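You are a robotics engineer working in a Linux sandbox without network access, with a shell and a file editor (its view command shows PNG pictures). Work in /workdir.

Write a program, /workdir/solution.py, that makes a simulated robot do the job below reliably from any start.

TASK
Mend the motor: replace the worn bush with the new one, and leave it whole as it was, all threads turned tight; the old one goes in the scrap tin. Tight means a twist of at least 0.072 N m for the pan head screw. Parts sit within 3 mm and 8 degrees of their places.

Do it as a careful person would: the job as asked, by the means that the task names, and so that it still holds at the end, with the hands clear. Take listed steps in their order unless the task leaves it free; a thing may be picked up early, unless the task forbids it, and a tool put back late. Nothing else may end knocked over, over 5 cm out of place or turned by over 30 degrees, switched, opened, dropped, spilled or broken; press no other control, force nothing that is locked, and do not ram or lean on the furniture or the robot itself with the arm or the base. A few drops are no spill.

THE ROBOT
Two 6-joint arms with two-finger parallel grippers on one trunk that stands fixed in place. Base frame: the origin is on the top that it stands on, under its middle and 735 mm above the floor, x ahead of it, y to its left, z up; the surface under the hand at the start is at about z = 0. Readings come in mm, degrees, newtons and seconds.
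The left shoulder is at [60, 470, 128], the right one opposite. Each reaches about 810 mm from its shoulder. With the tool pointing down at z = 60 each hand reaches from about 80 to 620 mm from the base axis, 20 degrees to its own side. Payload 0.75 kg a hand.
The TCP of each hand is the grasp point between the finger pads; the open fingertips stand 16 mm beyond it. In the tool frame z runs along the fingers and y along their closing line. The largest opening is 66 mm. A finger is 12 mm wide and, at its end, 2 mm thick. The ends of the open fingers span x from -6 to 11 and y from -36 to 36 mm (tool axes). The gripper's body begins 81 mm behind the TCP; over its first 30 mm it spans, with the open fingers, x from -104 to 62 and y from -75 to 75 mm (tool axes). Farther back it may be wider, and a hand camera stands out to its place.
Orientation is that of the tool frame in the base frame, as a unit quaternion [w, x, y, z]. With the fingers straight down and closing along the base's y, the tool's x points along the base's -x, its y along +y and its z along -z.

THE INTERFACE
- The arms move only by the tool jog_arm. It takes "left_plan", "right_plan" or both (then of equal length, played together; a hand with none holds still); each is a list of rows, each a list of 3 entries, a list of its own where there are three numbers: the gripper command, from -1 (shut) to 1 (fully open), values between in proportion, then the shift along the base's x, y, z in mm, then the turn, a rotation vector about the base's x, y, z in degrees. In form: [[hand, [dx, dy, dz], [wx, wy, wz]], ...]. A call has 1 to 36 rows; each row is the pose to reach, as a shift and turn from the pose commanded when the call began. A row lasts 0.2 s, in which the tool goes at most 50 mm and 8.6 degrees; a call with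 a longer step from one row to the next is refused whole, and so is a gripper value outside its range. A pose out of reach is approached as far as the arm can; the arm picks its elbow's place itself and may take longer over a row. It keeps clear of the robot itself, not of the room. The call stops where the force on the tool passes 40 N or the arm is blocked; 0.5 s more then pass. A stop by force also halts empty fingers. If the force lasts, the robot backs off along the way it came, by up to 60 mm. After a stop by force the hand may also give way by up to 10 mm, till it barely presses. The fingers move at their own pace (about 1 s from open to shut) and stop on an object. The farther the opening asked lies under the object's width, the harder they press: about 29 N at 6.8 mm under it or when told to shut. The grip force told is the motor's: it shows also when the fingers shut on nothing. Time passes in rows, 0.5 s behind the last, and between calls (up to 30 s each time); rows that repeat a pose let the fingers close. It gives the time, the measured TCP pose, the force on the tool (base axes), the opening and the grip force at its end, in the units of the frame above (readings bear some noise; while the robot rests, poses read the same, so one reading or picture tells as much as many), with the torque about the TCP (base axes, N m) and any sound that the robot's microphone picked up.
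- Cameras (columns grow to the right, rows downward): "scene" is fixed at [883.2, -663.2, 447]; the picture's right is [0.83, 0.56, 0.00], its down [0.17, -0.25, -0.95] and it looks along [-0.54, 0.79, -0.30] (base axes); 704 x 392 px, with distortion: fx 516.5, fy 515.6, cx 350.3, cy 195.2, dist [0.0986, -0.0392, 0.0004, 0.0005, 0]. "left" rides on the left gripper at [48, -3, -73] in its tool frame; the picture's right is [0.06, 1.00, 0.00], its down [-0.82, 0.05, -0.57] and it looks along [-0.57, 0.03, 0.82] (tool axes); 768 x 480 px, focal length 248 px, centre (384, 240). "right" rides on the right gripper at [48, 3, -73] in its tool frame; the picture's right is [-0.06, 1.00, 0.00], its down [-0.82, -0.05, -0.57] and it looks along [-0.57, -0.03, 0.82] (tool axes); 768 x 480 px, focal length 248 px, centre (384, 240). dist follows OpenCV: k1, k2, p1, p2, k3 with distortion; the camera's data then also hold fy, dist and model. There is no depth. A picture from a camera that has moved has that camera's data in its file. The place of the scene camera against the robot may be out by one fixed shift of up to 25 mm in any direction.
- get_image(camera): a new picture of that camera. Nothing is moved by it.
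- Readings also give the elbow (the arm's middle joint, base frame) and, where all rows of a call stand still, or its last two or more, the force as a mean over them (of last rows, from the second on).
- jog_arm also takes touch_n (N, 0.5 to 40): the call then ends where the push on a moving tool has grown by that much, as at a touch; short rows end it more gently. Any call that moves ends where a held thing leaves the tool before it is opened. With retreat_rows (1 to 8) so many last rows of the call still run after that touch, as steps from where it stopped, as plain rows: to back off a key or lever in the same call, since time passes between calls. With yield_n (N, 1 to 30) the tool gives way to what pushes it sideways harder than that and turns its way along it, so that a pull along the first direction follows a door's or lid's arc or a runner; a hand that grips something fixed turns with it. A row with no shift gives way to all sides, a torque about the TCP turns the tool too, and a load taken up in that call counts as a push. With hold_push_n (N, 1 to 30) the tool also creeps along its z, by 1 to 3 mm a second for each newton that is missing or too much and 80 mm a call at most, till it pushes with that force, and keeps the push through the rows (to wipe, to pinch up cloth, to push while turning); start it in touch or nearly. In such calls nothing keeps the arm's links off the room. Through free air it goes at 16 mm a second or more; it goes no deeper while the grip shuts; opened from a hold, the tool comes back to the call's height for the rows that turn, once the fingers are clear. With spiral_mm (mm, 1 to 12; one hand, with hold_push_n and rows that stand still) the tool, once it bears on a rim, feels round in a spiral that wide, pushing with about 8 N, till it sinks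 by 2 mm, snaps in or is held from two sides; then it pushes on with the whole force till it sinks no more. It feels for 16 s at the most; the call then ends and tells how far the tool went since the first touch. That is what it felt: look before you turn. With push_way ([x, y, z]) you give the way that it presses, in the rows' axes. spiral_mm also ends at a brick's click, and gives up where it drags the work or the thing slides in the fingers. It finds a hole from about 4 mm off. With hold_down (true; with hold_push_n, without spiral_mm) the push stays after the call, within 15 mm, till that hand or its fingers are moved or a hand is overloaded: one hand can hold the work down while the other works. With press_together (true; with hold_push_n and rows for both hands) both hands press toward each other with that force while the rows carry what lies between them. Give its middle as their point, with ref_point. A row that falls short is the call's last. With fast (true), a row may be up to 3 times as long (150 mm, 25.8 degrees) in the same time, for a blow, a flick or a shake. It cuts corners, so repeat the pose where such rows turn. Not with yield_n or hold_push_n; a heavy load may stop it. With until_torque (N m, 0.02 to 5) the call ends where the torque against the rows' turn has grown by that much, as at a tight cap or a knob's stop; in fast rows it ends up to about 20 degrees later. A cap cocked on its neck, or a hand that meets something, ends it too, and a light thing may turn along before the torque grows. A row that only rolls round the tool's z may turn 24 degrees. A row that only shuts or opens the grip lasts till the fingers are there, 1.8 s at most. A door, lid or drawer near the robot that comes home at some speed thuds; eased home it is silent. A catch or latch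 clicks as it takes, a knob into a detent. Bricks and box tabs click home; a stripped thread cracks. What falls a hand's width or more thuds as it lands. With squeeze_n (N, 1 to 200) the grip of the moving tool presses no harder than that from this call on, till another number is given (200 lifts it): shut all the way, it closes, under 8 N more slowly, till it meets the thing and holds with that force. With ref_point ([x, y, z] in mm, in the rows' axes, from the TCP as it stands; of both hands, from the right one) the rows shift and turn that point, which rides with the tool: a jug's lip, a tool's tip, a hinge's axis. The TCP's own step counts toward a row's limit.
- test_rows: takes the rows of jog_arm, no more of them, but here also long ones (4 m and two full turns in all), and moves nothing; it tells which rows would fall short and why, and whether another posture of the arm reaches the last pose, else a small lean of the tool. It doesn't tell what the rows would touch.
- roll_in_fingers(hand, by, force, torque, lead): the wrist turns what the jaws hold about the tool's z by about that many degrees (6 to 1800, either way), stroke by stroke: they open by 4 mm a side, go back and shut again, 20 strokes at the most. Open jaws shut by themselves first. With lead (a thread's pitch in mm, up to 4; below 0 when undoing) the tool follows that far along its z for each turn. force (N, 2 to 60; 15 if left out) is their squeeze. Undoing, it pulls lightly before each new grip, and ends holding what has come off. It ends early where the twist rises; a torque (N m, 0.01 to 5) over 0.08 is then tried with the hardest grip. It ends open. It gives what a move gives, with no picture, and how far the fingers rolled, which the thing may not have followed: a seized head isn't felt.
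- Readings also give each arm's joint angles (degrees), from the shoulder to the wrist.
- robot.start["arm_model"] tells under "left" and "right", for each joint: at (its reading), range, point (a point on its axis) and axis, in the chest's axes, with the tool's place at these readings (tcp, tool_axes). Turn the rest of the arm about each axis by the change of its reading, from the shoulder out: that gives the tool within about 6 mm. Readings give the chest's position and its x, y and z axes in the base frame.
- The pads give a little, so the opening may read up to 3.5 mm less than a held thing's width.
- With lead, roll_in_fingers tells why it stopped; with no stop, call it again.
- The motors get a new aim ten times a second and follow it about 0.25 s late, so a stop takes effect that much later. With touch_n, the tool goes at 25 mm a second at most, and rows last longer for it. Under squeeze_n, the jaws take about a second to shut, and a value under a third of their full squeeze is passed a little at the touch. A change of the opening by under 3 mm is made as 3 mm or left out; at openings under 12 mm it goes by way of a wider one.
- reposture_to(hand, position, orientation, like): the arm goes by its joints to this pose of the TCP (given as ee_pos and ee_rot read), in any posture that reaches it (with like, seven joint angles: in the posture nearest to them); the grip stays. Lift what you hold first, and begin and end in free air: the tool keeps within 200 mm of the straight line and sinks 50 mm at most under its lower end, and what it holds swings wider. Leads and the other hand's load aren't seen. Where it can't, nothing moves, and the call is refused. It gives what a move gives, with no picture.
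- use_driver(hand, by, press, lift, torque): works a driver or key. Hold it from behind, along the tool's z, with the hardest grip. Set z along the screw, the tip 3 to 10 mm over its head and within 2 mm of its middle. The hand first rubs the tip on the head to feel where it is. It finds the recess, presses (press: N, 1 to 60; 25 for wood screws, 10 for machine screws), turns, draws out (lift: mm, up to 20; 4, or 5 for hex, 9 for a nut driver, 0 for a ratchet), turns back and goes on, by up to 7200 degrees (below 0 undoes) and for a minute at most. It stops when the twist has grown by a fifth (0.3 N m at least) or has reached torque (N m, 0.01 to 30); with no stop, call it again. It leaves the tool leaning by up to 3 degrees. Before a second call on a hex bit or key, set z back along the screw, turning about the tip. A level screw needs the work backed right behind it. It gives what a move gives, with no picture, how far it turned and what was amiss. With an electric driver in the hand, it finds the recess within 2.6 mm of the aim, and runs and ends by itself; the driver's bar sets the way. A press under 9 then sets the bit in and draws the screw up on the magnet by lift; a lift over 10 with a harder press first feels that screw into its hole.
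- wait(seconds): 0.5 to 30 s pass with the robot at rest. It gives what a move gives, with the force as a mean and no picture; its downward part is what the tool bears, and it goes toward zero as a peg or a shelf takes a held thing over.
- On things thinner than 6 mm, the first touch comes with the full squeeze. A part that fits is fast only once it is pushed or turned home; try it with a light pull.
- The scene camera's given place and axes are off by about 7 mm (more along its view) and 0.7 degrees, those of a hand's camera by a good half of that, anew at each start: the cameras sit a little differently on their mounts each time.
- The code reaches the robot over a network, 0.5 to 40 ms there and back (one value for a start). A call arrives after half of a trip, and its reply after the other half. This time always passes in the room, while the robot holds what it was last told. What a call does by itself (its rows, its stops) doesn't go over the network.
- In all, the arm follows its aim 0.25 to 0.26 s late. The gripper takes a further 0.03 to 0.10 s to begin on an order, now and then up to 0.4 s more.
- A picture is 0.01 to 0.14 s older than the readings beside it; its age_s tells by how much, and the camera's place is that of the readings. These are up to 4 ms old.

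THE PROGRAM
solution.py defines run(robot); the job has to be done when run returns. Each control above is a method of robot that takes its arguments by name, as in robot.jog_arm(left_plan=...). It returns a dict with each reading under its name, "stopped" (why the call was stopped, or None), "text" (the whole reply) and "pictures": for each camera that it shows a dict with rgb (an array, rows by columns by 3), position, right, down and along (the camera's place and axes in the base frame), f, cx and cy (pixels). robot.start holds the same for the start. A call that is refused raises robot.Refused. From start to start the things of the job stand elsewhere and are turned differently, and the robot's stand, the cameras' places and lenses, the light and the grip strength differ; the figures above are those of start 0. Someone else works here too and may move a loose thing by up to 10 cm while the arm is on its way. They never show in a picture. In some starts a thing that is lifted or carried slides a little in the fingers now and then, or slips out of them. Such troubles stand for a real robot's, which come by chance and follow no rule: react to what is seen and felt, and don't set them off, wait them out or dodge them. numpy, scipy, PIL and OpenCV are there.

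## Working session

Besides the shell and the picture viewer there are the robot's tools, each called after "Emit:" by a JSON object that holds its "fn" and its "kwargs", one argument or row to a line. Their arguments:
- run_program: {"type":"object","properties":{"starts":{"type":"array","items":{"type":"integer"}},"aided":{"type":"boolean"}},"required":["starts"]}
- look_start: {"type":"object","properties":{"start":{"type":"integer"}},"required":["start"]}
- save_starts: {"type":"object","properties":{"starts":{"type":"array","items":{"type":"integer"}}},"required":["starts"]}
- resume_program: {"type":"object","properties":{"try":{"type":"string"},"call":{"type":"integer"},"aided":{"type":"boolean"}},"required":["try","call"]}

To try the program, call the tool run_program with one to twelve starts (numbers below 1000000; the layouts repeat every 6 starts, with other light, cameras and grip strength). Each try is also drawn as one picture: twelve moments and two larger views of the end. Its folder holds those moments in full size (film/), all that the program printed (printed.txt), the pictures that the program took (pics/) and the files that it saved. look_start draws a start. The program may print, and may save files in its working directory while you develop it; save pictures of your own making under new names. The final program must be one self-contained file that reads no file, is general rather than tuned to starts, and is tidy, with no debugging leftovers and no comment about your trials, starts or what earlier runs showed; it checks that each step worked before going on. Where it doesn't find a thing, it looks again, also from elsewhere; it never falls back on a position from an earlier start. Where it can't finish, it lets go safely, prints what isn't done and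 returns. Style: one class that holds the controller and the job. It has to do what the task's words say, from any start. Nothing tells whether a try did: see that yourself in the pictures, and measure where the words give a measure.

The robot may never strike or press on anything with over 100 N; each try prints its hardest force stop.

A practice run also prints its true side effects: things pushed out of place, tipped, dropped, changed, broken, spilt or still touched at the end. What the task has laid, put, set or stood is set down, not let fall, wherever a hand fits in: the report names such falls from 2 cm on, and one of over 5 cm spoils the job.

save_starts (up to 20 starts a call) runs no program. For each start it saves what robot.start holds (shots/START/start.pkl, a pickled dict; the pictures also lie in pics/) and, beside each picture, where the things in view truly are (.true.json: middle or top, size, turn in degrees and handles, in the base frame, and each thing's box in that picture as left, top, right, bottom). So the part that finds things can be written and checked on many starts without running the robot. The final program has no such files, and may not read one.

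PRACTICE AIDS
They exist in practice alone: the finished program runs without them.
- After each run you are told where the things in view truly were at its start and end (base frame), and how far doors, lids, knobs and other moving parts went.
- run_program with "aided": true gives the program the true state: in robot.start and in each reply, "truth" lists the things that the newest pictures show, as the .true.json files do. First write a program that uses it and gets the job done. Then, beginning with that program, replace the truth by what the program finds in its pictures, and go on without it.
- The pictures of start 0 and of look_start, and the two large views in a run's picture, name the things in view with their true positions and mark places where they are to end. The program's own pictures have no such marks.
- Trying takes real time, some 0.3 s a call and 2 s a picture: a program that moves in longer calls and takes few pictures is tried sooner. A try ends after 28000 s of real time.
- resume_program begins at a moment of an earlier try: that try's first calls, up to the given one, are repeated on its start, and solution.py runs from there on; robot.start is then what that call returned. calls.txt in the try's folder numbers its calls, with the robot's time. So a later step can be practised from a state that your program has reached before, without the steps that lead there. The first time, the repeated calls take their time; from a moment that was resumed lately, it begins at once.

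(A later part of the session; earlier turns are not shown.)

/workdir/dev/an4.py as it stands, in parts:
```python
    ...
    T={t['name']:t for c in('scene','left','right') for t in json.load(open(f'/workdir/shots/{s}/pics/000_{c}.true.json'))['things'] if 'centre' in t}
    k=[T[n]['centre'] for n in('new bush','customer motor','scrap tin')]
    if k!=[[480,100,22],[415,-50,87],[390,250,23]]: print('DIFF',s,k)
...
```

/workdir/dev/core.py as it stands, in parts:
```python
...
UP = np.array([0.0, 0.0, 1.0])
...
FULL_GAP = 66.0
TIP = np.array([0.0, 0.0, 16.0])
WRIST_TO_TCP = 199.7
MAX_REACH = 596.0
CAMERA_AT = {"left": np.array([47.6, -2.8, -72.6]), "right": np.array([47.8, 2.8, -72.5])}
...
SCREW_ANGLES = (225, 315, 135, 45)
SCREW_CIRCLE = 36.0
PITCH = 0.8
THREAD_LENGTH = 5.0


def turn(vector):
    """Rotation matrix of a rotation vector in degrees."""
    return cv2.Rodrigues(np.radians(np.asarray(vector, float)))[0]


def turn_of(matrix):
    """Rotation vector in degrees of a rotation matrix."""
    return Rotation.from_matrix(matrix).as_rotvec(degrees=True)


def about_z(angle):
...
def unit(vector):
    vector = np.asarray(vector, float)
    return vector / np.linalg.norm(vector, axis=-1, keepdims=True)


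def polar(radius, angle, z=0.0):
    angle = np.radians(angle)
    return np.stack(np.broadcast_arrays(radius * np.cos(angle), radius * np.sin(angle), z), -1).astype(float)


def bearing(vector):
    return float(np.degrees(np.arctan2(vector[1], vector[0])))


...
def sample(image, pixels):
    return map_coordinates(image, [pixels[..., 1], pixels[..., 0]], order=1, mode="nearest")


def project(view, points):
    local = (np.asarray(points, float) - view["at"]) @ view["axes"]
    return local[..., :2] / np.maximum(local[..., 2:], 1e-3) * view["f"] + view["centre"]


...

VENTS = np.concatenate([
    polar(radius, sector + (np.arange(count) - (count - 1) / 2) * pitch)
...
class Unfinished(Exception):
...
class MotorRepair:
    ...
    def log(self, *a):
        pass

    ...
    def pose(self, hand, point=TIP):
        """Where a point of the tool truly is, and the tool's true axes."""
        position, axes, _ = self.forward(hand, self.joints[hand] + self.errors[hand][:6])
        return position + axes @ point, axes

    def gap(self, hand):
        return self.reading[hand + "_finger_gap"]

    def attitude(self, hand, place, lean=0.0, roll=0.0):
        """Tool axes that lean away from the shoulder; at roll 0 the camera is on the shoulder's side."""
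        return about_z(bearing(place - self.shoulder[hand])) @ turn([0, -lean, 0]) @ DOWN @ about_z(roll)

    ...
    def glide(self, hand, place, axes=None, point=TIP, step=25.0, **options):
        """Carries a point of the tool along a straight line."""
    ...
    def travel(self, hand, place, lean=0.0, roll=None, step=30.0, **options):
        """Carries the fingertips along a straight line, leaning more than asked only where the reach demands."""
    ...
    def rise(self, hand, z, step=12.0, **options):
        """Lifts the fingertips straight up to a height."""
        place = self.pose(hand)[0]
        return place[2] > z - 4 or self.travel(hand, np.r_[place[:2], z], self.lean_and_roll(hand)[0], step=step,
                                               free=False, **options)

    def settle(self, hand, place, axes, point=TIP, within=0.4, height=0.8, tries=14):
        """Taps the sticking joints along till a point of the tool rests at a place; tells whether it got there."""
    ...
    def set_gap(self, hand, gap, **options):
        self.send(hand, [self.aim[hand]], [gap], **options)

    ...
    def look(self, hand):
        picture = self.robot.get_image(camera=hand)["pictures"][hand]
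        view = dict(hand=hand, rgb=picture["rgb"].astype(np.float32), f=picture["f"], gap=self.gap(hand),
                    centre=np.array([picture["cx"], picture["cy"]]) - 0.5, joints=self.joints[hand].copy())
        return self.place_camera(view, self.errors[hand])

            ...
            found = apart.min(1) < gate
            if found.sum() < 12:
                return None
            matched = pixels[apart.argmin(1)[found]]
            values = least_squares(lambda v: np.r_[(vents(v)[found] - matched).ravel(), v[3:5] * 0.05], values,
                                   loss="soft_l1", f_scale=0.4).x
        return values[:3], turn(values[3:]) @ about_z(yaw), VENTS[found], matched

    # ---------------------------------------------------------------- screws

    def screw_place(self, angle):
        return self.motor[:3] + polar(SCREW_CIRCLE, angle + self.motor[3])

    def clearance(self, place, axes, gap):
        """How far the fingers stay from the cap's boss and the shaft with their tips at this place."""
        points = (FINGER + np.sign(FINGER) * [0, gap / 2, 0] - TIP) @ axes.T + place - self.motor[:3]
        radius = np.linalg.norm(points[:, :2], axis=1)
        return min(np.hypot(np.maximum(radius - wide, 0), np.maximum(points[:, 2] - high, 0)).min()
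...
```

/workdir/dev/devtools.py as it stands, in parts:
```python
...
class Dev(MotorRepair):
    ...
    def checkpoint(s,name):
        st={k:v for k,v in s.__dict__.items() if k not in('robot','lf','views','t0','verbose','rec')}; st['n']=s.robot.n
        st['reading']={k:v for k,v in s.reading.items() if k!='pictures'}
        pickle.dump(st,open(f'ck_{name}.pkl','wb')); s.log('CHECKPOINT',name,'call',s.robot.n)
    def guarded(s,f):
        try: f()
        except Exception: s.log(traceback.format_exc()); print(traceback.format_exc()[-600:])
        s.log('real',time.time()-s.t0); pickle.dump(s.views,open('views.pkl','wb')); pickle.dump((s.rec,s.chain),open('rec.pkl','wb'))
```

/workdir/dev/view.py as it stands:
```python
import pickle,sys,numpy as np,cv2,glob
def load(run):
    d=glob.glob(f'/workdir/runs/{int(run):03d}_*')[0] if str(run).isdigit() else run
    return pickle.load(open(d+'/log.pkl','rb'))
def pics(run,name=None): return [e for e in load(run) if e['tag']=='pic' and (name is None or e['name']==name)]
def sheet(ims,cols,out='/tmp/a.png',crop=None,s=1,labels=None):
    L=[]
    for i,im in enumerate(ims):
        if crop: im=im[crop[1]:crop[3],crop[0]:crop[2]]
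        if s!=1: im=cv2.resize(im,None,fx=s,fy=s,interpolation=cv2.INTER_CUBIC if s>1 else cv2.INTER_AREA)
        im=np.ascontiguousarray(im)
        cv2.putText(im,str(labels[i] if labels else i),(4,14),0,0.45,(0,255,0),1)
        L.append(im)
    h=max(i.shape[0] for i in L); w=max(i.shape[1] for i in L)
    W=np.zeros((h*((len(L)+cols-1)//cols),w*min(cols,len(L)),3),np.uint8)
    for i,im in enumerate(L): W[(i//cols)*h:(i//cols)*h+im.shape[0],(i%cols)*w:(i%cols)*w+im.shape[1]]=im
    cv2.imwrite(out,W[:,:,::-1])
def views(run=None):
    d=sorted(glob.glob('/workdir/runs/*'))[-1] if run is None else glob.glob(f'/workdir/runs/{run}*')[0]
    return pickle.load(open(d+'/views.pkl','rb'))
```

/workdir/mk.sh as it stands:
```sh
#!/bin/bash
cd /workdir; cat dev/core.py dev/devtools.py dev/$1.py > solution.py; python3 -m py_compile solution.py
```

View /tmp/a.png

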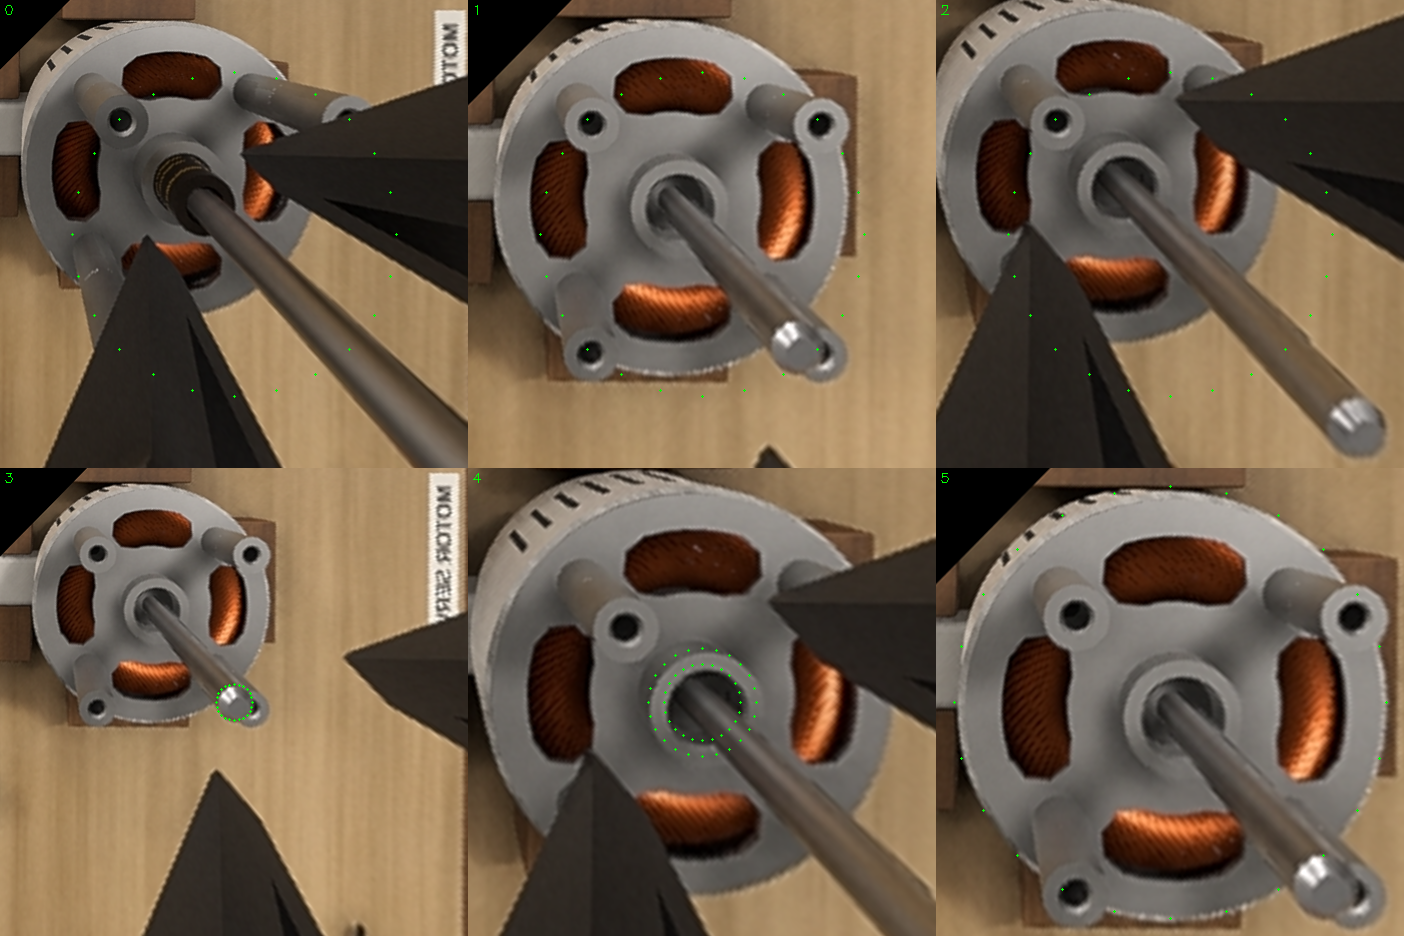

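```bash
cd /workdir; python3 - <<'E'
import sys; sys.path.insert(0,'dev')
from view import *
import pickle
V=views('027')
print([(v['id'],[t['centre'] for t in v['truth'] if 'leaflet' in t['name']]) for v in V if v['id'] in (4,5,10,11,16,17,18,22,23,24)])
rec,ch=pickle.load(open('runs/027_start0/rec.pkl','rb'))
np.set_printoptions(precision=1,suppress=True)
for r in rec:
    if 406<r['n']<412: print(r['n'],r['q'],r['aims'][-1]-r['q'],r['F'])
E
python3 - <<'E'
import cv2,glob
f=sorted(glob.glob('/workdir/runs/027_start0/film/*'))
print(f)
E
```

```text
[(4, [[170.0, -113.0, 133.0]]), (5, [[170.0, -113.0, 133.0]]), (10, [[170.0, -113.0, 133.0]]), (11, [[170.0, -113.0, 133.0]]), (16, [[170.0, -113.0, 133.0]]), (17, [[170.0, -113.0, 133.0]]), (18, [[170.0, -113.0, 133.0]]), (22, [[170.0, -113.0, 133.0]]), (23, [[168.0, -111.0, 133.0]]), (24, [[168.0, -111.0, 133.0]])]
407 [62.4 42.9 31.8 -1.5 85.6 -6.6] [-0.1 -0.5 -1.2  0.1 -0.2  0.1] [-3.4, -7.1, -3.4]
408 [62.  49.8 46.7 -0.9 72.  -7.1] [-0.2 -0.3 -1.   0.1  0.  -0.3] [-2.6, -4.5, 0.2]
409 [62.  50.6 46.7 -1.3 71.2 -7.2] [ 0.3 -0.5 -0.1 -0.1 -0.8 -0.2] [-3.6, -7.8, 2.4]
410 [62.  50.6 47.2 -1.4 70.2 -7.2] [ 0.3 -0.6 -0.6  0.   0.1 -0.2] [0.8, 0.5, 1.5]
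411 [62.  50.  41.  -1.1 77.1 -7.4] [ 0.2 -2.6 -0.4  0.2 -0.5 -0.3] [-0.1, 0.3, -1.9]
['/workdir/runs/027_start0/film/00_684s.png', '/workdir/runs/027_start0/film/01_684s.png', '/workdir/runs/027_start0/film/02_720s.png', '/workdir/runs/027_start0/film/03_720s.png', '/workdir/runs/027_start0/film/04_758s.png', '/workdir/runs/027_start0/film/05_758s.png', '/workdir/runs/027_start0/film/06_799s.png', '/workdir/runs/027_start0/film/07_799s.png', '/workdir/runs/027_start0/film/08_841s.png', '/workdir/runs/027_start0/film/09_841s.png', '/workdir/runs/027_start0/film/10_864s.png', '/workdir/runs/027_start0/film/11_864s.png']
```

```bash
cd /workdir
cat > dev/vis.py <<'E'
from collections import namedtuple
from core import *
Ring = namedtuple("Ring", "name radius bore height seat hold tint")
SLINGER = Ring("oil slinger", 10.0, 4.5, 8.0, 110.0, 2.0, (0,0))
RETAINER = Ring("bush retainer", 14.2, 5.0, 30.0, 80.0, 12.0, (0,0))
FELT = Ring("felt ring", 11.0, 4.5, 8.0, 100.0, 2.0, (0,0))
WORN = Ring("worn bush", 8.0, 4.6, 20.0, 80.0, 11.0, (0,0))
NEW = Ring("new bush", 8.0, 4.3, 20.0, 80.0, 11.0, (0,0))

def outline(view, ring, foot, axis=UP):
    """Pixels along a ring's visible edges, and the normals there. Takes many places at once."""
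    foot = np.asarray(foot, float)[..., None, :]
    sight = view["at"] - foot
    near = unit(sight - (sight @ axis)[..., None] * axis)
    angle = np.radians(np.r_[0:360:15, 0:360:22.5, -60:61:15, [-87, 87] * 3])[:, None]
    radius = np.r_[[ring.radius] * 24, [ring.bore] * 16, [ring.radius] * 15][:, None]
    height = np.r_[[1.0] * 40, [0.0] * 9, np.repeat([0.25, 0.5, 0.75], 2)][:, None] * ring.height
    outward = np.cos(angle) * near + np.sin(angle) * np.cross(axis, near)
    points = foot + radius * outward + height * axis
    along = np.cross(axis, outward)
    along[..., -6:, :] = axis
    pixels = project(view, points)
    return pixels, unit(project(view, points + 0.1 * along) - pixels + 1e-9)[..., ::-1] * [-1, 1]

def tones(view, blur):
    return cv2.GaussianBlur(np.log(view["rgb"] + 25), (0, 0), blur)

def colours(image, pixels):
    flat = pixels.reshape(-1, pixels.shape[-2], 2).astype(np.float32)
    return cv2.remap(image, flat, None, cv2.INTER_LINEAR, borderMode=cv2.BORDER_REPLICATE).reshape(pixels.shape[:-1] + (3,))

def contrast(image, pixels, normals, span):
    return np.linalg.norm(colours(image, pixels + span * normals) - colours(image, pixels - span * normals), axis=-1)

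def fit_ring(view, ring, foot, spread, axis=UP):
    """Fits a ring's outline to the picture's edges. Gives its foot, its axis and the share of the outline found."""
    image, across = tones(view, 0.7), np.arange(-3, 3.01, 0.125)
    values = np.zeros(5)
    def placed(values):
        return foot + values[:3], turn([*values[3:], 0]) @ axis
    for width in (2.5, 1.5, 1.0):
        pixels, normals = outline(view, ring, *placed(values))
        step = contrast(image, pixels[:, None] + normals[:, None] * across[:, None], normals[:, None], 0.7)
        best = (step * np.exp(-0.25 * (across / width) ** 2)).argmax(1)
        edges = pixels + normals * across[best, None]
        weight = np.clip(step.max(1) / 0.15, 0, 1) * (np.abs(across[best]) < 2.9)
        def misfit(values):
            return np.r_[weight * np.sum((outline(view, ring, *placed(values))[0] - edges) * normals, 1) / 0.4, values / spread]
        fit = least_squares(misfit, values, loss="cauchy")
        values = fit.x
    return *placed(values), np.mean((np.abs(fit.fun[:-5]) < 1.5 * weight) & (weight > 0.3))

def ring_tint(view, ring, foot):
    image = tones(view, 0.7)
    face = np.median(colours(image, project(view, foot + polar((ring.radius + ring.bore) / 2, np.arange(0, 360, 30), ring.height))), axis=-2)
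    ground = np.median(colours(image, project(view, foot + polar(ring.radius+30, np.arange(0, 360, 15)))), axis=-2)
    return face-ground

def scan(view, ring, near, reach):
    steps = np.arange(-reach, reach + 0.1, 1.5)
    feet = near + np.stack(np.meshgrid(steps, steps, [0.0]), -1).reshape(-1, 3)
    pixels, normals = outline(view, ring, feet)
    score = np.sqrt(np.clip(contrast(tones(view, 1.0), pixels, normals, 1.5), 0, 0.4)).mean(1)
    return feet, score
E
cat > dev/an11.py <<'E'
import sys; sys.path.insert(0,'/workdir/dev')
from view import *
from vis import *
np.set_printoptions(precision=2,suppress=True,linewidth=200)
V=views('027'); ims=[]
def draw(v,ring,foot,axis):
    px,_=outline(v,ring,foot,axis); c=px.mean(0).round().astype(int); S=4; h=42
    im=cv2.resize(v['rgb'][c[1]-h:c[1]+h,c[0]-h:c[0]+h].astype(np.uint8),None,fx=S,fy=S,interpolation=cv2.INTER_CUBIC)
    for p in px: cv2.circle(im,tuple(((p-c+h+.5)*S-.5).round().astype(int).tolist()),1,(0,255,0),-1)
    return im
for i,ring,p in ((5,SLINGER,(350,-190)),(11,RETAINER,(345,-250)),(17,FELT,(340,-310)),(23,WORN,(345,70))):
    v=dict(V[i],rgb=V[i]['rgb'].astype(np.float32))
    feet,sc=scan(v,ring,np.r_[p,12.],30); k=sc.argmax()
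    f,a,q=fit_ring(v,ring,feet[k],np.array([5,5,3,.1,.1]))
    print(ring.name,feet[k],sc[k].round(2),np.sort(sc[np.linalg.norm(feet-feet[k],axis=1)>8])[-1].round(2),f,q,ring_tint(v,ring,f))
    ims.append(draw(v,ring,f,a))
for i,ring,z in ((4,SLINGER,172),(10,RETAINER,172),(16,FELT,171),(22,WORN,173)):
    v=dict(V[i],rgb=V[i]['rgb'].astype(np.float32)); tip=v['tcp']+v['tool']@TIP
    f,a,q=fit_ring(v,ring,np.r_[tip[:2],z],np.array([3,3,3,3,3]))
    print(ring.name,f,f-tip,a,q)
    ims.append(draw(v,ring,f,a))
sheet(ims,4)
E
cd dev; python3 an11.py
```

```text
oil slinger [ 350. -190.   12.] 0.62 0.36 [ 350.26 -190.17   11.  ] 0.9636363636363636 [-0.02 -0.69 -0.51]
bush retainer [ 346.5 -250.    12. ] 0.47 0.29 [ 345.12 -250.95   13.9 ] 0.8363636363636363 [-0.35 -0.21  0.06]
felt ring [ 343.  -311.5   12. ] 0.57 0.37 [ 341.75 -311.69   13.19] 0.9454545454545454 [0.21 0.25 0.05]
worn bush [348.  70.  12.] 0.61 0.4 [348.47  70.96   9.99] 0.8727272727272727 [-1.01 -0.96 -0.79]
oil slinger [428.06 -46.94 170.15] [ 0.9   0.97 -7.09] [ 0.   -0.01  1.  ] 0.9454545454545454
bush retainer [426.87 -47.52 173.84] [ -0.45  -0.42 -14.75] [-0.02 -0.03  1.  ] 0.8363636363636363
felt ring [432.95 -42.82 164.72] [ 5.32  5.52 -6.56] [-0.07 -0.06  1.  ] 0.6363636363636364
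worn bush [428.42 -46.39 174.4 ] [ 1.35  1.53 -8.86] [-0.11 -0.11  0.99] 0.7454545454545455
```

View /tmp/a.png

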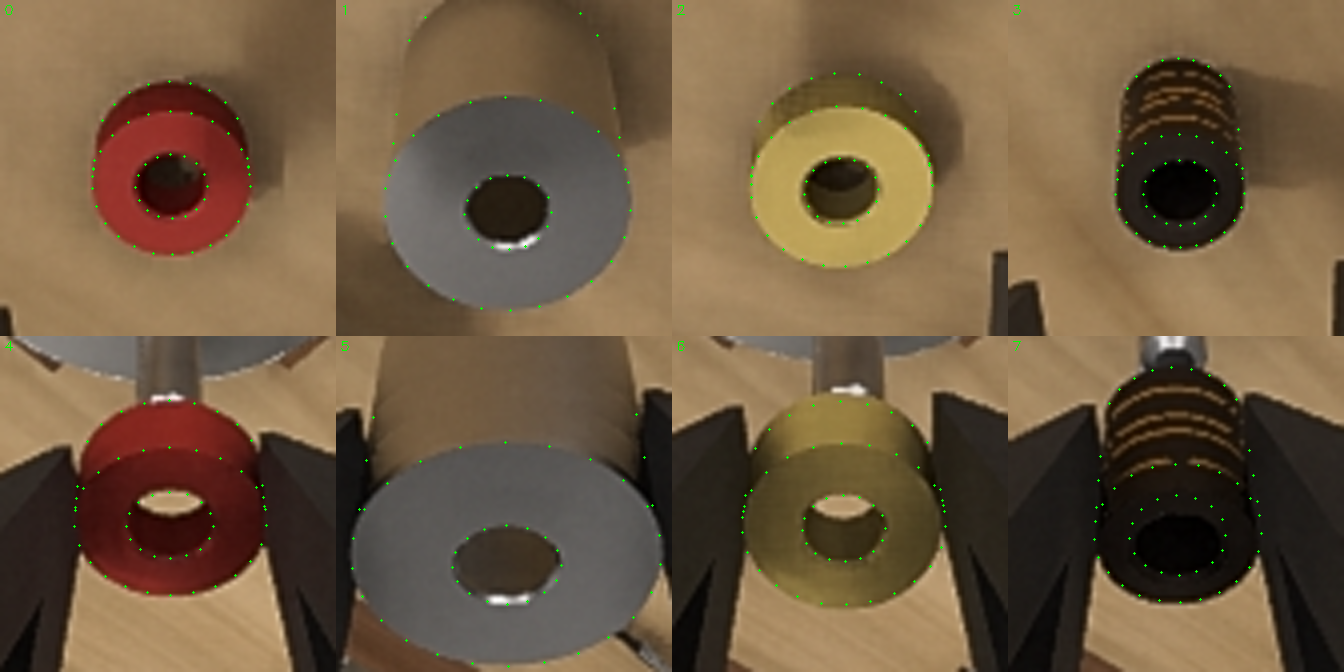

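```bash
cd /workdir; cp dev/core.py dev/core_v1.py; python3 - <<'E'
s=open('dev/core.py').read()
s=s.replace("import cv2\nimport numpy as np\n","from collections import namedtuple\n\nimport cv2\nimport numpy as np\n",1)
s=s.replace("""THREAD_LENGTH = 5.0
""","""THREAD_LENGTH = 5.0
POST_Z = 111.2
SHAFT_Z = 162.0

# seat: height of the foot in the motor; hold: height of the fingertips over the foot; lead: height of the first
# narrow bore over the foot; tint: colour of the top face against the board, as logarithms of red/green and green/blue.
Ring = namedtuple("Ring", "name radius bore height seat hold lead lean tint")
SLINGER = Ring("oil slinger", 10.0, 4.5, 8.0, 110.0, 2.5, 0.0, 12.0, (0.67, -0.18))
RETAINER = Ring("bush retainer", 14.4, 5.0, 30.0, 80.0, 13.0, 28.0, 12.0, (-0.14, -0.27))
FELT = Ring("felt ring", 11.0, 4.5, 8.0, 100.0, 2.5, 0.0, 12.0, (-0.04, 0.2))
WORN_BUSH = Ring("worn bush", 8.0, 4.6, 20.0, 80.0, 12.0, 0.0, 19.0, (-0.05, -0.17))
NEW_BUSH = Ring("new bush", 8.0, 4.4, 20.0, 80.0, 12.0, 0.0, 19.0, (0.15, 0.3))
""",1)
s=s.replace("""VENTS = np.concatenate([""","""def colours(image, pixels):
    flat = pixels.reshape(-1, pixels.shape[-2], 2).astype(np.float32)
    return cv2.remap(image, flat, None, cv2.INTER_LINEAR, borderMode=cv2.BORDER_REPLICATE).reshape(*pixels.shape[:-1], 3)


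def contrast(image, pixels, steps):
    first, second = colours(image, pixels + steps), colours(image, pixels - steps)
    return np.linalg.norm(first - second, axis=-1), (first + second).mean(-1) / 2 + 25


def ring_outline(view, ring, foot, axis=UP, swell=0.0):
    \"\"\"Pixels along a ring's visible edges, and the normals there. Takes many places at once.\"\"\"
    foot = np.asarray(foot, float)[..., None, :]
    sight = view["at"] - foot
    near = unit(sight - (sight @ axis)[..., None] * axis)
    angle = np.radians(np.r_[0:360:15, 0:360:22.5, -60:61:15, [-87, 87] * 3])[:, None]
    radius = np.repeat([ring.radius + swell, ring.bore, ring.radius + swell], [24, 16, 15])[:, None]
    height = np.repeat([1, 0, 0.25, 0.5, 0.75], [40, 9, 2, 2, 2])[:, None] * ring.height
    outward = np.cos(angle) * near + np.sin(angle) * np.cross(axis, near)
    points = foot + radius * outward + height * axis
    along = np.cross(axis, outward)
    along[..., -6:, :] = axis
    pixels = project(view, points)
    return pixels, unit(project(view, points + 0.1 * along) - pixels + 1e-9)[..., ::-1] * [-1, 1]


VENTS = np.concatenate([""",1)
s=s.replace("""    # ---------------------------------------------------------------- screws
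""","""    def sight_posts(self, view):
        \"\"\"Places the open motor by the dark holes of its posts; tells whether they were seen.\"\"\"
        steps = np.arange(-10, 10.1, 0.25)
        grid = np.stack(np.meshgrid(steps, steps, [0.0]), -1)[:, :, 0]
        radius = np.linalg.norm(grid, axis=-1)[18:-18, 18:-18]
        hole, rim = radius < 2.3, (radius > 3.3) & (radius < 5.5)
        template = (rim / rim.sum() - hole / hole.sum()).astype(np.float32)
        spokes = polar(SCREW_CIRCLE, np.array(SCREW_ANGLES) + self.motor[3])
        rows, shifts = [], []
        for spoke in spokes:
            patch = sample(view["rgb"].mean(2), project(view, np.r_[self.motor[:2], POST_Z] + spoke + grid))
            match = cv2.matchTemplate(patch.astype(np.float32), template, cv2.TM_CCOEFF_NORMED)
            peak = np.unravel_index(match.argmax(), match.shape)
            self.log("  post", match.max(), np.array(peak[::-1]) / 4 - 4.5)
            if match.max() > 0.6:
                weight = np.clip(match - 0.8 * match.max(), 0, None)
                rows += [[1, 0, -np.radians(spoke[1])], [0, 1, np.radians(spoke[0])]]
                shifts += [weight.sum(side) @ steps[22:-22] / weight.sum() for side in (0, 1)]
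        if len(rows) < 4:
            return False
        shift = np.linalg.lstsq(np.array(rows + [[0, 0, 0.3]]), np.r_[shifts, 0], rcond=None)[0]
        self.log("posts", len(rows) // 2, shift, rows @ shift - shifts)
        if np.abs(rows @ shift - shifts).max() > 0.8:
            return False
        self.motor[[0, 1, 3]] += shift
        return True

    def fit_ring(self, view, ring, foot, spread, axis=UP):
        \"\"\"Fits a ring's outline to the picture's edges. Gives its foot, its axis and the share of the outline found.\"\"\"
        image, across = cv2.GaussianBlur(view["rgb"], (0, 0), 0.7), np.arange(-4, 4.01, 0.125)
        values = np.zeros(6)

        def placed(values):
            return foot + values[:3], turn([*values[3:5], 0]) @ axis, values[5]

        for width in (3.0, 1.5, 1.0):
            pixels, normals = ring_outline(view, ring, *placed(values))
            step, level = contrast(image, pixels[:, None] + normals[:, None] * across[:, None], 0.7 * normals[:, None])
            best = (step * np.exp(-0.25 * (across / width) ** 2)).argmax(1)
            edges = pixels + normals * across[best, None]
            weight = np.clip((step / level)[np.arange(len(best)), best] / 0.15, 0, 1)
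            fit = least_squares(lambda v: np.r_[np.sum((ring_outline(view, ring, *placed(v))[0] - edges) * normals, 1)
                                                * weight / 0.4, v / np.r_[spread, 0.3]], values, loss="cauchy")
            values = fit.x
        return *placed(values)[:2], np.mean((np.abs(fit.fun[:-6]) < 2 * weight) & (weight > 0.3))

    def find_ring(self, view, ring, near, reach):
        \"\"\"The foot of a ring that stands upright within reach of a place and on its level, or None.\"\"\"
        image = cv2.GaussianBlur(view["rgb"], (0, 0), 1.0)
        steps = np.arange(-reach, reach + 0.1, max(1.0, reach / 75))
        feet = near + np.stack(np.meshgrid(steps, steps, [0.0]), -1).reshape(-1, 3)
        pixels, normals = ring_outline(view, ring, feet)
        step, level = contrast(image, pixels, 1.5 * normals)
        score = np.sqrt(np.clip(step / level, 0, 0.4)).mean(1)
        for _ in range(6):
            guess = feet[score.argmax()]
            foot, _, share = self.fit_ring(view, ring, guess, [3, 3, 0.01, 0.01, 0.01])
            face, board = (np.log(np.median(colours(image, project(view, foot + polar(radius, np.arange(0, 360, 15), z))), 0) + 25)
                           for radius, z in (((ring.radius + ring.bore) / 2, ring.height), (ring.radius + 25, 0)))
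            tint = np.diff(board - face)
            self.log("ring", ring.name, foot, score.max(), share, tint, (face - board).mean())
            if share > 0.6 and np.linalg.norm(tint - ring.tint) < 0.3:
                return foot
            score[np.linalg.norm(feet - guess, axis=1) < ring.radius] = 0
        return None

    # ---------------------------------------------------------------- screws
""",1)
open('dev/core.py','w').write(s)
E
cat > dev/an11.py <<'E'
import sys; sys.path.insert(0,'/workdir/dev')
from view import *
from core import *
np.set_printoptions(precision=2,suppress=True,linewidth=200)
class Off(MotorRepair):
    def __init__(s): pass
    def log(s,*a):
        if s.v or not a[0].startswith('  '): print(*[round(float(x),2) if isinstance(x,(float,np.floating)) else x for x in a])
m=Off(); m.v=False
def F(v): return dict(v,rgb=v['rgb'].astype(np.float32))
def draw(v,ring,foot,axis=UP,S=3,h=42):
    px,_=ring_outline(v,ring,foot,axis); c=np.clip(px.mean(0).round().astype(int),h,[768-h,480-h])
    im=cv2.resize(v['rgb'][c[1]-h:c[1]+h,c[0]-h:c[0]+h].astype(np.uint8),None,fx=S,fy=S,interpolation=cv2.INTER_CUBIC)
    for p in px: cv2.circle(im,tuple(((p-c+h+.5)*S-.5).round().astype(int).tolist()),1,(0,255,0),-1)
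    return im
if __name__=='__main__':
  V=views('027')
  for i in (0,1,4,6,10,12,16,18,22,24,25):
    m.motor=V[i]['motor'].copy(); print(i,end=' '); ok=m.sight_posts(F(V[i])); print('   ',ok,m.motor)
  for i,ring,p in ((5,SLINGER,(350,-190,12)),(11,RETAINER,(345,-250,12)),(17,FELT,(340,-310,12)),(23,WORN_BUSH,(345,70,12)),(0,SLINGER,(427,-48,110)),(6,RETAINER,(427,-48,80)),(12,FELT,(427,-48,100)),(18,WORN_BUSH,(427,-48,80)),(24,NEW_BUSH,(480,100,12))):
    m.find_ring(F(V[i]),ring,np.array(p,float),3 if p[2]>20 else 20)
E
cd dev; python3 an11.py | cut -c1-150
```

```text
0 posts 3 [0.53 0.99 0.19] [-0.01  0.06 -0.17  0.16  0.18 -0.22]
    True [427.53 -46.88 115.     0.33]
1 posts 3 [0.42 0.42 0.07] [ 0.12  0.16 -0.27  0.13  0.14 -0.29]
    True [427.42 -47.45 115.     0.21]
4 posts 3 [0.62 0.75 0.06] [ 0.03  0.02 -0.05  0.02  0.02 -0.04]
    True [427.62 -47.12 115.     0.2 ]
6 posts 3 [0.74 1.02 0.12] [ 0.04  0.02 -0.09  0.03  0.05 -0.06]
    True [427.74 -46.85 115.     0.26]
10 posts 3 [0.61 1.25 0.19] [ 0.05  0.   -0.15  0.09  0.11 -0.09]
    True [427.6  -46.62 115.     0.33]
12 posts 3 [0.3  0.9  0.13] [ 0.06  0.07 -0.12  0.05  0.07 -0.13]
    True [427.3  -46.97 115.     0.27]
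16 posts 3 [0.48 0.96 0.27] [ 0.02  0.01 -0.08  0.03  0.05 -0.04]
    True [427.48 -46.91 115.     0.41]
18 posts 3 [0.5  0.92 0.07] [ 0.13  0.02 -0.13 -0.01 -0.   -0.01]
    True [427.49 -46.95 115.     0.21]
22 posts 3 [0.48 1.01 0.2 ] [ 0.03  0.09 -0.13  0.08  0.1  -0.16]
    True [427.47 -46.86 115.     0.34]
24 posts 3 [0.71 1.12 0.25] [ 0.03  0.07 -0.16  0.1   0.13 -0.17]
    True [427.71 -46.75 115.     0.39]
25     False [427.   -47.87 115.     0.14]
ring oil slinger [ 349.82 -190.55   12.  ] 0.62 0.98 [ 0.67 -0.18] -0.41
ring bush retainer [ 346.07 -250.31   12.  ] 0.51 0.91 [-0.14 -0.24] -0.16
ring felt ring [ 342.39 -311.35   12.  ] 0.58 1.0 [-0.04  0.2 ] 0.13
ring worn bush [347.88  70.01  12.  ] 0.61 0.89 [-0.04 -0.18] -0.93
ring oil slinger [427.98 -47.04 110.  ] 0.56 0.85 [0.71 0.04] -0.27
ring bush retainer [427.87 -46.4   80.  ] 0.51 0.78 [-0.01 -0.01] -0.07
ring felt ring [427.39 -47.25 100.  ] 0.53 0.82 [0.1  0.41] 0.18
ring worn bush [427.46 -46.54  80.  ] 0.53 0.65 [-0.04 -0.03] -0.38
ring new bush [494.61  86.49  12.  ] 0.33 0.33 [-0.07 -0.15] -0.87
ring new bush [500.14  97.48  12.  ] 0.32 0.29 [-0.04 -0.09] -0.25
ring new bush [490.73  79.58  12.  ] 0.31 0.27 [-0.06 -0.15] -0.87
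ring new bush [500.09 119.25  12.  ] 0.28 0.31 [-0.    0.01] -0.1
ring new bush [465.64  78.7   12.  ] 0.28 0.18 [-0.1 -0.2] -0.84
ring new bush [499.83  78.02  12.  ] 0.27 0.31 [0.   0.01] 0.02
```

```bash
cd /workdir; python3 - <<'E'
s=open('dev/core.py').read()
s=s.replace("POST_Z = 111.2","POST_Z = 111.6")
s=s.replace("TIP = np.array([0.0, 0.0, 16.0])\n","TIP = np.array([0.0, 0.0, 16.0])\nPAD = np.array([2.0, 0.0, 16.0])\n")
s+='''
    # ---------------------------------------------------------------- rings

    def on_shaft(self, z):
        return np.r_[self.motor[:2], z]

    def holds(self, hand, width):
        return width - 5 < self.gap(hand) < width + 2 and self.reading[hand + "_gripper_force"] > 7

    def grasp(self, hand, place, axes, width, squeeze):
        """Lowers the open fingers round an upright thing and shuts them. Tells whether they hold it."""
        self.set_gap(hand, width + 15)
        self.glide(hand, place + 13 * UP, axes, PAD, step=12)
        self.settle(hand, place + 13 * UP, axes, PAD, within=2.0, height=4.0)
        self.glide(hand, place + UP / 2, axes, PAD, step=4, free=False)
        self.settle(hand, place + UP / 2, axes, PAD, within=1.0, height=0.9, tries=8)
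        self.set_gap(hand, max(width - squeeze, 0))
        return self.holds(hand, width)

    def in_tool(self, hand, place):
        position, axes = self.pose(hand, np.zeros(3))
        return axes.T @ (place - position)

    def take_ring(self, hand, ring, foot):
        """Grips a standing ring. Gives its foot and its axis in the tool's frame, or None."""
        if not self.grasp(hand, foot + ring.hold * UP, self.attitude(hand, foot, ring.lean), 2 * ring.radius, 7):
            return None
        view = self.look(hand)
        guess = foot - view["tool"][:, 1] * self.in_tool(hand, foot)[1]
        seen, _, share = self.fit_ring(view, ring, guess, [2, 2, 0.01, 0.01, 0.01])
        self.log("took", ring.name, self.in_tool(hand, guess), self.in_tool(hand, seen), share, self.gap(hand))
        return self.in_tool(hand, seen if share > 0.5 else guess) * [1, 0, 1], view["tool"].T @ UP

    def upright(self, hand, axis, place):
        """The tool's axes over a place that put a held thing's axis upright."""
        axes = self.attitude(hand, place)
        normal = np.cross(axes @ axis, UP)
        return turn(unit(normal + 1e-12) * np.degrees(np.arcsin(np.linalg.norm(normal)))) @ axes

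    def slide_on(self, hand, ring, foot, axis):
        """Threads a held ring on the shaft and lowers it to its seat."""
        axes = self.upright(hand, axis, self.motor[:3])
        bore = foot + ring.lead * axis
        self.glide(hand, self.on_shaft(SHAFT_Z + 12), axes, foot)
        view = self.look(hand)
        self.sight_posts(view)
        expected = view["tcp"] + view["tool"] @ foot
        seen, lean, share = self.fit_ring(view, ring, expected, [0.3, 0.3, 3, 3, 3], view["tool"] @ axis)
        self.log("in hand", seen - expected, lean, view["tool"] @ axis, share)
        for offset in np.r_[[[0, 0, 0]], polar(1.3, bearing(axes[:, 0]) + np.array([0, 180, 90, 270]))]:
            near = self.on_shaft(SHAFT_Z + 3) + offset
            self.glide(hand, near, axes, bore, step=6, free=False)
            self.settle(hand, near, axes, bore, within=0.5, height=1.5)
            self.glide(hand, near - 14 * UP, axes, bore, step=3, free=False)
            self.log("threading", offset, self.pose(hand, bore)[0] - self.on_shaft(SHAFT_Z), self.reading[hand + "_ft_force"])
            if self.pose(hand, bore)[0][2] < SHAFT_Z - 5:
                break
            self.glide(hand, near + 3 * UP, axes, bore, step=5, free=False)
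        else:
            raise Unfinished(f"the {ring.name} does not go on the shaft")
        self.glide(hand, self.on_shaft(ring.seat + 10), axes, foot, step=6, free=False)
        self.log("near seat", self.pose(hand, foot)[0] - self.on_shaft(ring.seat), self.reading[hand + "_ft_force"])
        self.glide(hand, self.on_shaft(ring.seat - 3), axes, foot, step=3, free=False)
        self.log("seated", self.pose(hand, foot)[0] - self.on_shaft(ring.seat), self.reading[hand + "_ft_force"])
        self.set_gap(hand, 2 * ring.radius + 12)
'''
open('dev/core.py','w').write(s)
E
cat > dev/exp15.py <<'E'

def run(robot):
    s=Dev(robot,'/workdir/runs/027_start0/ck_worn_off.pkl'); s.guarded(lambda: go(s))
def T(s,*n):
    return [(t['name'][-8:],t['centre'],t['tilt']) for t in s.robot.truth if any(k in t['name'] for k in n) and 'centre' in t]
def go(s):
    h='right'
    for ring,park in ((WORN_BUSH,[345,70,12]),(FELT,[340,-310,12]),(RETAINER,[345,-250,12]),(SLINGER,[350,-190,12])):
        park=np.array(park,float)
        s.travel(h,park+175*UP,ring.lean,0); s.set_gap(h,2*ring.radius+25)
        s.travel(h,park+(ring.height+25)*UP,ring.lean,0)
        f=s.find_ring(s.look(h),ring,park,20)
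        foot,axis=s.take_ring(h,ring,f)
        ax=s.pose(h)[1]
        s.glide(h,np.r_[f[:2],176],ax,foot,step=15)
        s.checkpoint('held_'+ring.name[-4:])
        s.slide_on(h,ring,foot,axis)
        s.rise(h,180); v=s.look(h); s.sight_posts(v); s.log(T(s,ring.name[-6:],'customer'))
    s.checkpoint('stacked')
E
./mk.sh exp15
```

```text
(no output)
```

Emit:
{"fn": "resume_program", "kwargs": {
  "try": "027_start0",
  "call": 413,
  "aided": true
}}

```text
start 0: the program ran to its end; ended at 875 s after 15 calls; force stops 0; side effects: mo worn is still touched; picture: runs/028_start0/film.png
truly, at the start (base frame, mm): new bush middle [480.0, 100.0, 22.0], turned 90.0 degrees; vented end cap middle [430.0, -50.0, 104.0], turned 90.0 degrees; pan head screw middle [405.0, -75.0, 110.0], turned 90.0 degrees; pan head screw middle [455.0, -75.0, 110.0], turned 90.0 degrees; pan head screw middle [455.0, -25.0, 110.0], turned 90.0 degrees; scrap tin top [390.0, 250.0, 16.0], turned 90.0 degrees; motor leaflet middle [170.0, -113.0, 133.0], turned 88.0 degrees; customer motor middle [415.0, -50.0, 87.0], turned 90.0 degrees; motor service board middle [460.0, -50.0, 19.0], turned 90.0 degrees; scrap tin middle [390.0, 250.0, 23.0], turned 90.0 degrees; service screwdriver middle [560.0, 240.0, 27.0], turned -90.0 degrees
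truly, at the end (base frame, mm): new bush middle [480.0, 100.0, 22.0], turned 90.0 degrees; oil felt ring middle [346.0, -313.0, 16.0], turned 88.0 degrees; oil slinger middle [353.0, -192.0, 16.0], turned 72.0 degrees; vented end cap middle [453.0, -273.0, 42.0], turned 68.0 degrees; bush retainer middle [350.0, -252.0, 27.0], turned 78.0 degrees; pan head screw middle [440.0, -239.0, 48.0], turned -143.0 degrees; pan head screw middle [421.0, -286.0, 48.0], turned -72.0 degrees; pan head screw middle [488.0, -258.0, 48.0], turned 44.0 degrees; worn bush middle [353.0, 68.0, 22.0], turned 107.0 degrees; scrap tin top [390.0, 250.0, 16.0], turned 90.0 degrees; customer motor middle [416.0, -50.0, 87.0], turned 90.0 degrees; motor service board middle [460.0, -50.0, 19.0], turned 90.0 degrees; scrap tin middle [390.0, 250.0, 23.0], turned 90.0 degrees; motor leaflet middle [168.0, -111.0, 133.0], turned 88.0 degrees; service screwdriver middle [560.0, 240.0, 27.0], turned -90.0 degrees; swing gear board middle [428.0, -107.0, -261.0], turned 90.0 degrees
/runs/027_start0/ck_worn_off.pkl'); s.guarded(lambda: go(s))
                                                                               ~~^^^
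  File "solution.py", line 797, in go
    s.glide(h,np.r_[f[:2],176],ax,foot,step=15)
    ~~~~~~~^^^^^^^^^^^^^^^^^^^^^^^^^^^^^^^^^^^^
  File "solution.py", line 304, in glide
    return self.follow(hand, poses, point, **options)
           ~~~~~~~~~~~^^^^^^^^^^^^^^^^^^^^^^^^^^^^^^^
  File "solution.py", line 285, in follow
    raise Unfinished(f"a place is out of the {hand} arm's reach")
<run_path>.Unfinished: a place is out of the right arm's reach
```

```bash
cd /workdir; ./L 200 | head -8; sed -i 's/s.glide(h,np.r_\[f\[:2\],176\],ax,foot,step=15)/s.glide(h,np.r_[f[:2],60],ax,foot,step=15); s.glide(h,np.r_[f[0],min(f[1],30),176],ax,foot,step=15)/' dev/exp15.py; ./mk.sh exp15
```

```text
[417 865s] ring worn bush [347.97  69.97  12.  ] 0.61 0.87 [-0.04 -0.17] -1.03
[420 868s] settled 1 [-1.77  0.57 -1.41  0.3  -0.13  0.11]
[426 874s] settled 5 [-0.13  0.47  0.55  0.84 -0.42  0.03]
[428 875s] took worn bush [ 7.7 -0.  27.1] [ 6.   -0.18 27.67] 0.87 14.8
[428 875s] Traceback (most recent call last):
  File "solution.py", line 780, in guarded
    try: f()
         ~^^
```

Emit:
{"fn": "resume_program", "kwargs": {
  "try": "027_start0",
  "call": 413,
  "aided": true
}}

```text
start 0: the program ran to its end; ended at 1034 s after 161 calls; force stops 0; side effects: mo slinger is still touched; picture: runs/029_start0/film.png
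truly, at the start (base frame, mm): new bush middle [480.0, 100.0, 22.0], turned 90.0 degrees; vented end cap middle [430.0, -50.0, 104.0], turned 90.0 degrees; pan head screw middle [405.0, -75.0, 110.0], turned 90.0 degrees; pan head screw middle [455.0, -75.0, 110.0], turned 90.0 degrees; pan head screw middle [455.0, -25.0, 110.0], turned 90.0 degrees; scrap tin top [390.0, 250.0, 16.0], turned 90.0 degrees; motor leaflet middle [170.0, -113.0, 133.0], turned 88.0 degrees; customer motor middle [415.0, -50.0, 87.0], turned 90.0 degrees; motor service board middle [460.0, -50.0, 19.0], turned 90.0 degrees; scrap tin middle [390.0, 250.0, 23.0], turned 90.0 degrees; service screwdriver middle [560.0, 240.0, 27.0], turned -90.0 degrees
truly, at the end (base frame, mm): new bush middle [480.0, 100.0, 22.0], turned 90.0 degrees; oil slinger middle [430.0, -50.0, 173.0], turned 81.0 degrees; vented end cap middle [453.0, -273.0, 42.0], turned 68.0 degrees; bush retainer middle [431.0, -50.0, 96.0], turned 91.0 degrees; pan head screw middle [440.0, -239.0, 48.0], turned -143.0 degrees; pan head screw middle [421.0, -286.0, 48.0], turned -72.0 degrees; pan head screw middle [488.0, -258.0, 48.0], turned 44.0 degrees; worn bush middle [431.0, -50.0, 90.0], turned 94.0 degrees; scrap tin top [390.0, 250.0, 16.0], turned 90.0 degrees; customer motor middle [416.0, -50.0, 87.0], turned 90.0 degrees; motor service board middle [460.0, -50.0, 19.0], turned 90.0 degrees; scrap tin middle [390.0, 250.0, 23.0], turned 90.0 degrees; motor leaflet middle [168.0, -111.0, 133.0], turned 88.0 degrees; service screwdriver middle [560.0, 240.0, 27.0], turned -90.0 degrees
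Traceback (most recent call last):
  File "solution.py", line 780, in guarded
    try: f()
         ~^^
  File "solution.py", line 785, in <lambda>
    s=Dev(robot,'/workdir/runs/027_start0/ck_worn_off.pkl'); s.guarded(lambda: go(s))
                                                                               ~~^^^
  File "solution.py", line 799, in go
    s.slide_on(h,ring,foot,axis)
    ~~~~~~~~~~^^^^^^^^^^^^^^^^^^
  File "solution.py", line 731, in slide_on
    raise Unfinished(f"the {ring.name} does not go on the shaft")
<run_path>.Unfinished: the oil slinger does not go on the shaft
```

```bash
cd /workdir; ./L 200 | head -62 | cut -c1-150
```

```text
[417 865s] ring worn bush [348.01  70.01  12.  ] 0.61 0.87 [-0.04 -0.18] -1.04
[419 867s] settled 0 [-0.62  1.18  0.62  0.39 -0.15 -0.  ]
[425 872s] settled 5 [-0.66 -0.17 -0.45  0.42 -0.5   0.18]
[427 874s] took worn bush [ 7.5  -0.   28.31] [ 6.75 -0.12 28.56] 0.87 14.8
[429 878s] CHECKPOINT held_bush call 429
[431 879s] posts 3 [0.32 0.65 0.14] [-0.   -0.02  0.04 -0.06 -0.04  0.08]
[431 879s] in hand [ 0.13  0.03 -0.01] [-0.   -0.01  1.  ] [-0.  0.  1.] 0.85
[438 886s] settled 6 [ 0.13  0.26 -0.87 -0.34  0.24 -0.02]
[439 887s] threading [0. 0. 0.] [  0.58   0.09 -11.22] [0.2, 0.0, 1.6]
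[440 890s] near seat [-0.11  0.6   9.52] [0.9, -0.6, 1.7]
[441 892s] seated [ 0.64  0.55 -0.75] [-1.8, -1.6, 9.9]
[444 895s] posts 3 [ 0.17 -0.06  0.06] [ 0.03  0.02 -0.02 -0.02 -0.01 -0.01]
[444 895s] [('orn bush', [431.0, -50.0, 90.0], 0), ('er motor', [416.0, -50.0, 87.0], 0)]
[448 900s] ring felt ring [ 342.14 -311.52   12.  ] 0.59 1.0 [-0.05  0.21] 0.12
[450 902s] settled 0 [-0.66 -0.49 -0.66 -0.25  0.08  0.38]
[453 905s] settled 2 [ 0.29 -0.14  0.82  0.18 -0.1  -0.07]
[455 906s] took felt ring [ 1.93  0.   18.23] [ 2.26  0.12 18.16] 0.53 18.2
[457 910s] CHECKPOINT held_ring call 457
[459 913s] posts 3 [ 0.29  0.53 -0.03] [ 0.03 -0.   -0.08  0.05  0.05 -0.05]
[459 913s] in hand [0.02 0.13 1.88] [-0.1  -0.15  0.98] [ 0. -0.  1.] 0.62
[466 919s] settled 6 [-0.2  -0.15 -1.26  0.18  0.   -0.  ]
[467 921s] threading [0. 0. 0.] [ 0.41  0.66 -1.14] [3.7, 3.9, 4.8]
[470 924s] settled 1 [-0.22  0.4   1.19  0.02  0.04  0.04]
[471 925s] threading [-0.85 -0.98  0.  ] [-0.3  -0.34 -5.95] [4.0, 6.0, 1.9]
[472 927s] near seat [ 0.2   0.37 22.2 ] [-4.4, -4.9, 12.3]
[473 930s] seated [0.04 0.28 6.33] [-3.8, -4.5, 11.2]
[476 932s] posts 3 [-0.1   0.23 -0.01] [ 0.01 -0.02 -0.06  0.05  0.05 -0.03]
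[476 932s] [('elt ring', [431.0, -50.0, 104.0], 0), ('er motor', [416.0, -50.0, 87.0], 0)]
[480 937s] ring bush retainer [ 346.05 -250.12   12.  ] 0.53 0.91 [-0.14 -0.24] -0.15
[483 940s] settled 1 [ 0.36 -0.14  0.96  0.27 -0.41 -0.08]
[484 941s] settled 0 [-0.38  0.05  0.35  0.05 -0.03  0.3 ]
[486 943s] took bush retainer [ 4.73  0.   28.05] [ 4.8  -0.05 28.03] 0.84 28.0
[488 946s] CHECKPOINT held_iner call 488
[490 948s] posts 3 [-0.31 -0.11  0.06] [-0.01 -0.05  0.    0.01  0.01  0.05]
[490 948s] in hand [ 0.03 -0.18 -0.02] [0.   0.01 1.  ] [0.   0.01 1.  ] 0.84
[501 960s] settled 10 [ 0.11  0.2  -0.61  0.6  -0.56 -0.09]
[502 961s] threading [0. 0. 0.] [ 0.54 -0.06 -5.46] [4.9, 4.7, 1.6]
[503 963s] near seat [0.04 0.16 8.36] [-2.0, -1.7, 1.0]
[504 964s] seated [ 0.43 -0.12  1.84] [-3.0, -2.1, 6.0]
[507 968s] posts 3 [ 0.27 -0.04  0.01] [ 0.02  0.   -0.11  0.08  0.09 -0.09]
[507 968s] [('retainer', [431.0, -50.0, 96.0], 0), ('er motor', [416.0, -50.0, 87.0], 0)]
[511 972s] ring oil slinger [ 349.97 -190.14   12.  ] 0.62 0.98 [ 0.67 -0.17] -0.45
[513 974s] settled 0 [-1.34  0.27 -0.33  0.04  0.01  0.07]
[520 980s] settled 6 [-0.31 -0.27  0.16  0.02  0.03 -0.16]
[522 982s] took oil slinger [ 3.3   0.   18.72] [ 3.42 -1.02 18.7 ] 0.69 16.0
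[524 985s] CHECKPOINT held_nger call 524
[526 987s] posts 3 [-0.03 -0.05 -0.04] [ 0.03 -0.02 -0.03  0.    0.    0.02]
[526 987s] in hand [-0.01  0.24 -0.28] [ 0.02 -0.07  1.  ] [0.   0.01 1.  ] 0.73
[530 991s] settled 3 [ 0.12 -0.17 -0.06  0.42 -0.36 -0.06]
[531 993s] threading [0. 0. 0.] [ 0.53  0.31 -1.93] [4.3, 6.7, 4.4]
[536 997s] settled 3 [-0.21  0.26  0.32  0.02 -0.1   0.03]
[537 999s] threading [-0.85 -0.98  0.  ] [-0.04 -0.74 -1.83] [4.5, 5.7, 3.5]
[546 1007s] settled 7 [ 0.48 -0.06  0.28  0.37 -0.44 -0.23]
[547 1008s] threading [0.85 0.98 0.  ] [ 0.56  0.34 -1.75] [3.1, 5.0, 5.0]
[561 1021s] settled 12 [-0.28 -0.23 -0.22 -0.14  0.25 -0.03]
[562 1023s] threading [ 0.98 -0.85  0.  ] [ 0.08 -0.27 -2.1 ] [3.6, 4.0, 5.9]
[572 1032s] settled 8 [ 0.14 -0.17  0.03 -0.85  0.8  -0.04]
[573 1033s] threading [-0.98  0.85  0.  ] [ 1.    1.01 -2.71] [-3.0, -4.2, 7.0]
[574 1034s] Traceback (most recent call last):
  File "solution.py", line 780, in guarded
    try: f()
         ~^^
```

```bash
cd /workdir; python3 - <<'E'
import sys; sys.path.insert(0,'dev')
from view import *
V=views(); print(len(V)); sheet([V[i]['rgb'] for i in (5,6,13,14)],4,crop=(334,165,434,265),s=3.4)
E
```

```text
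15
```

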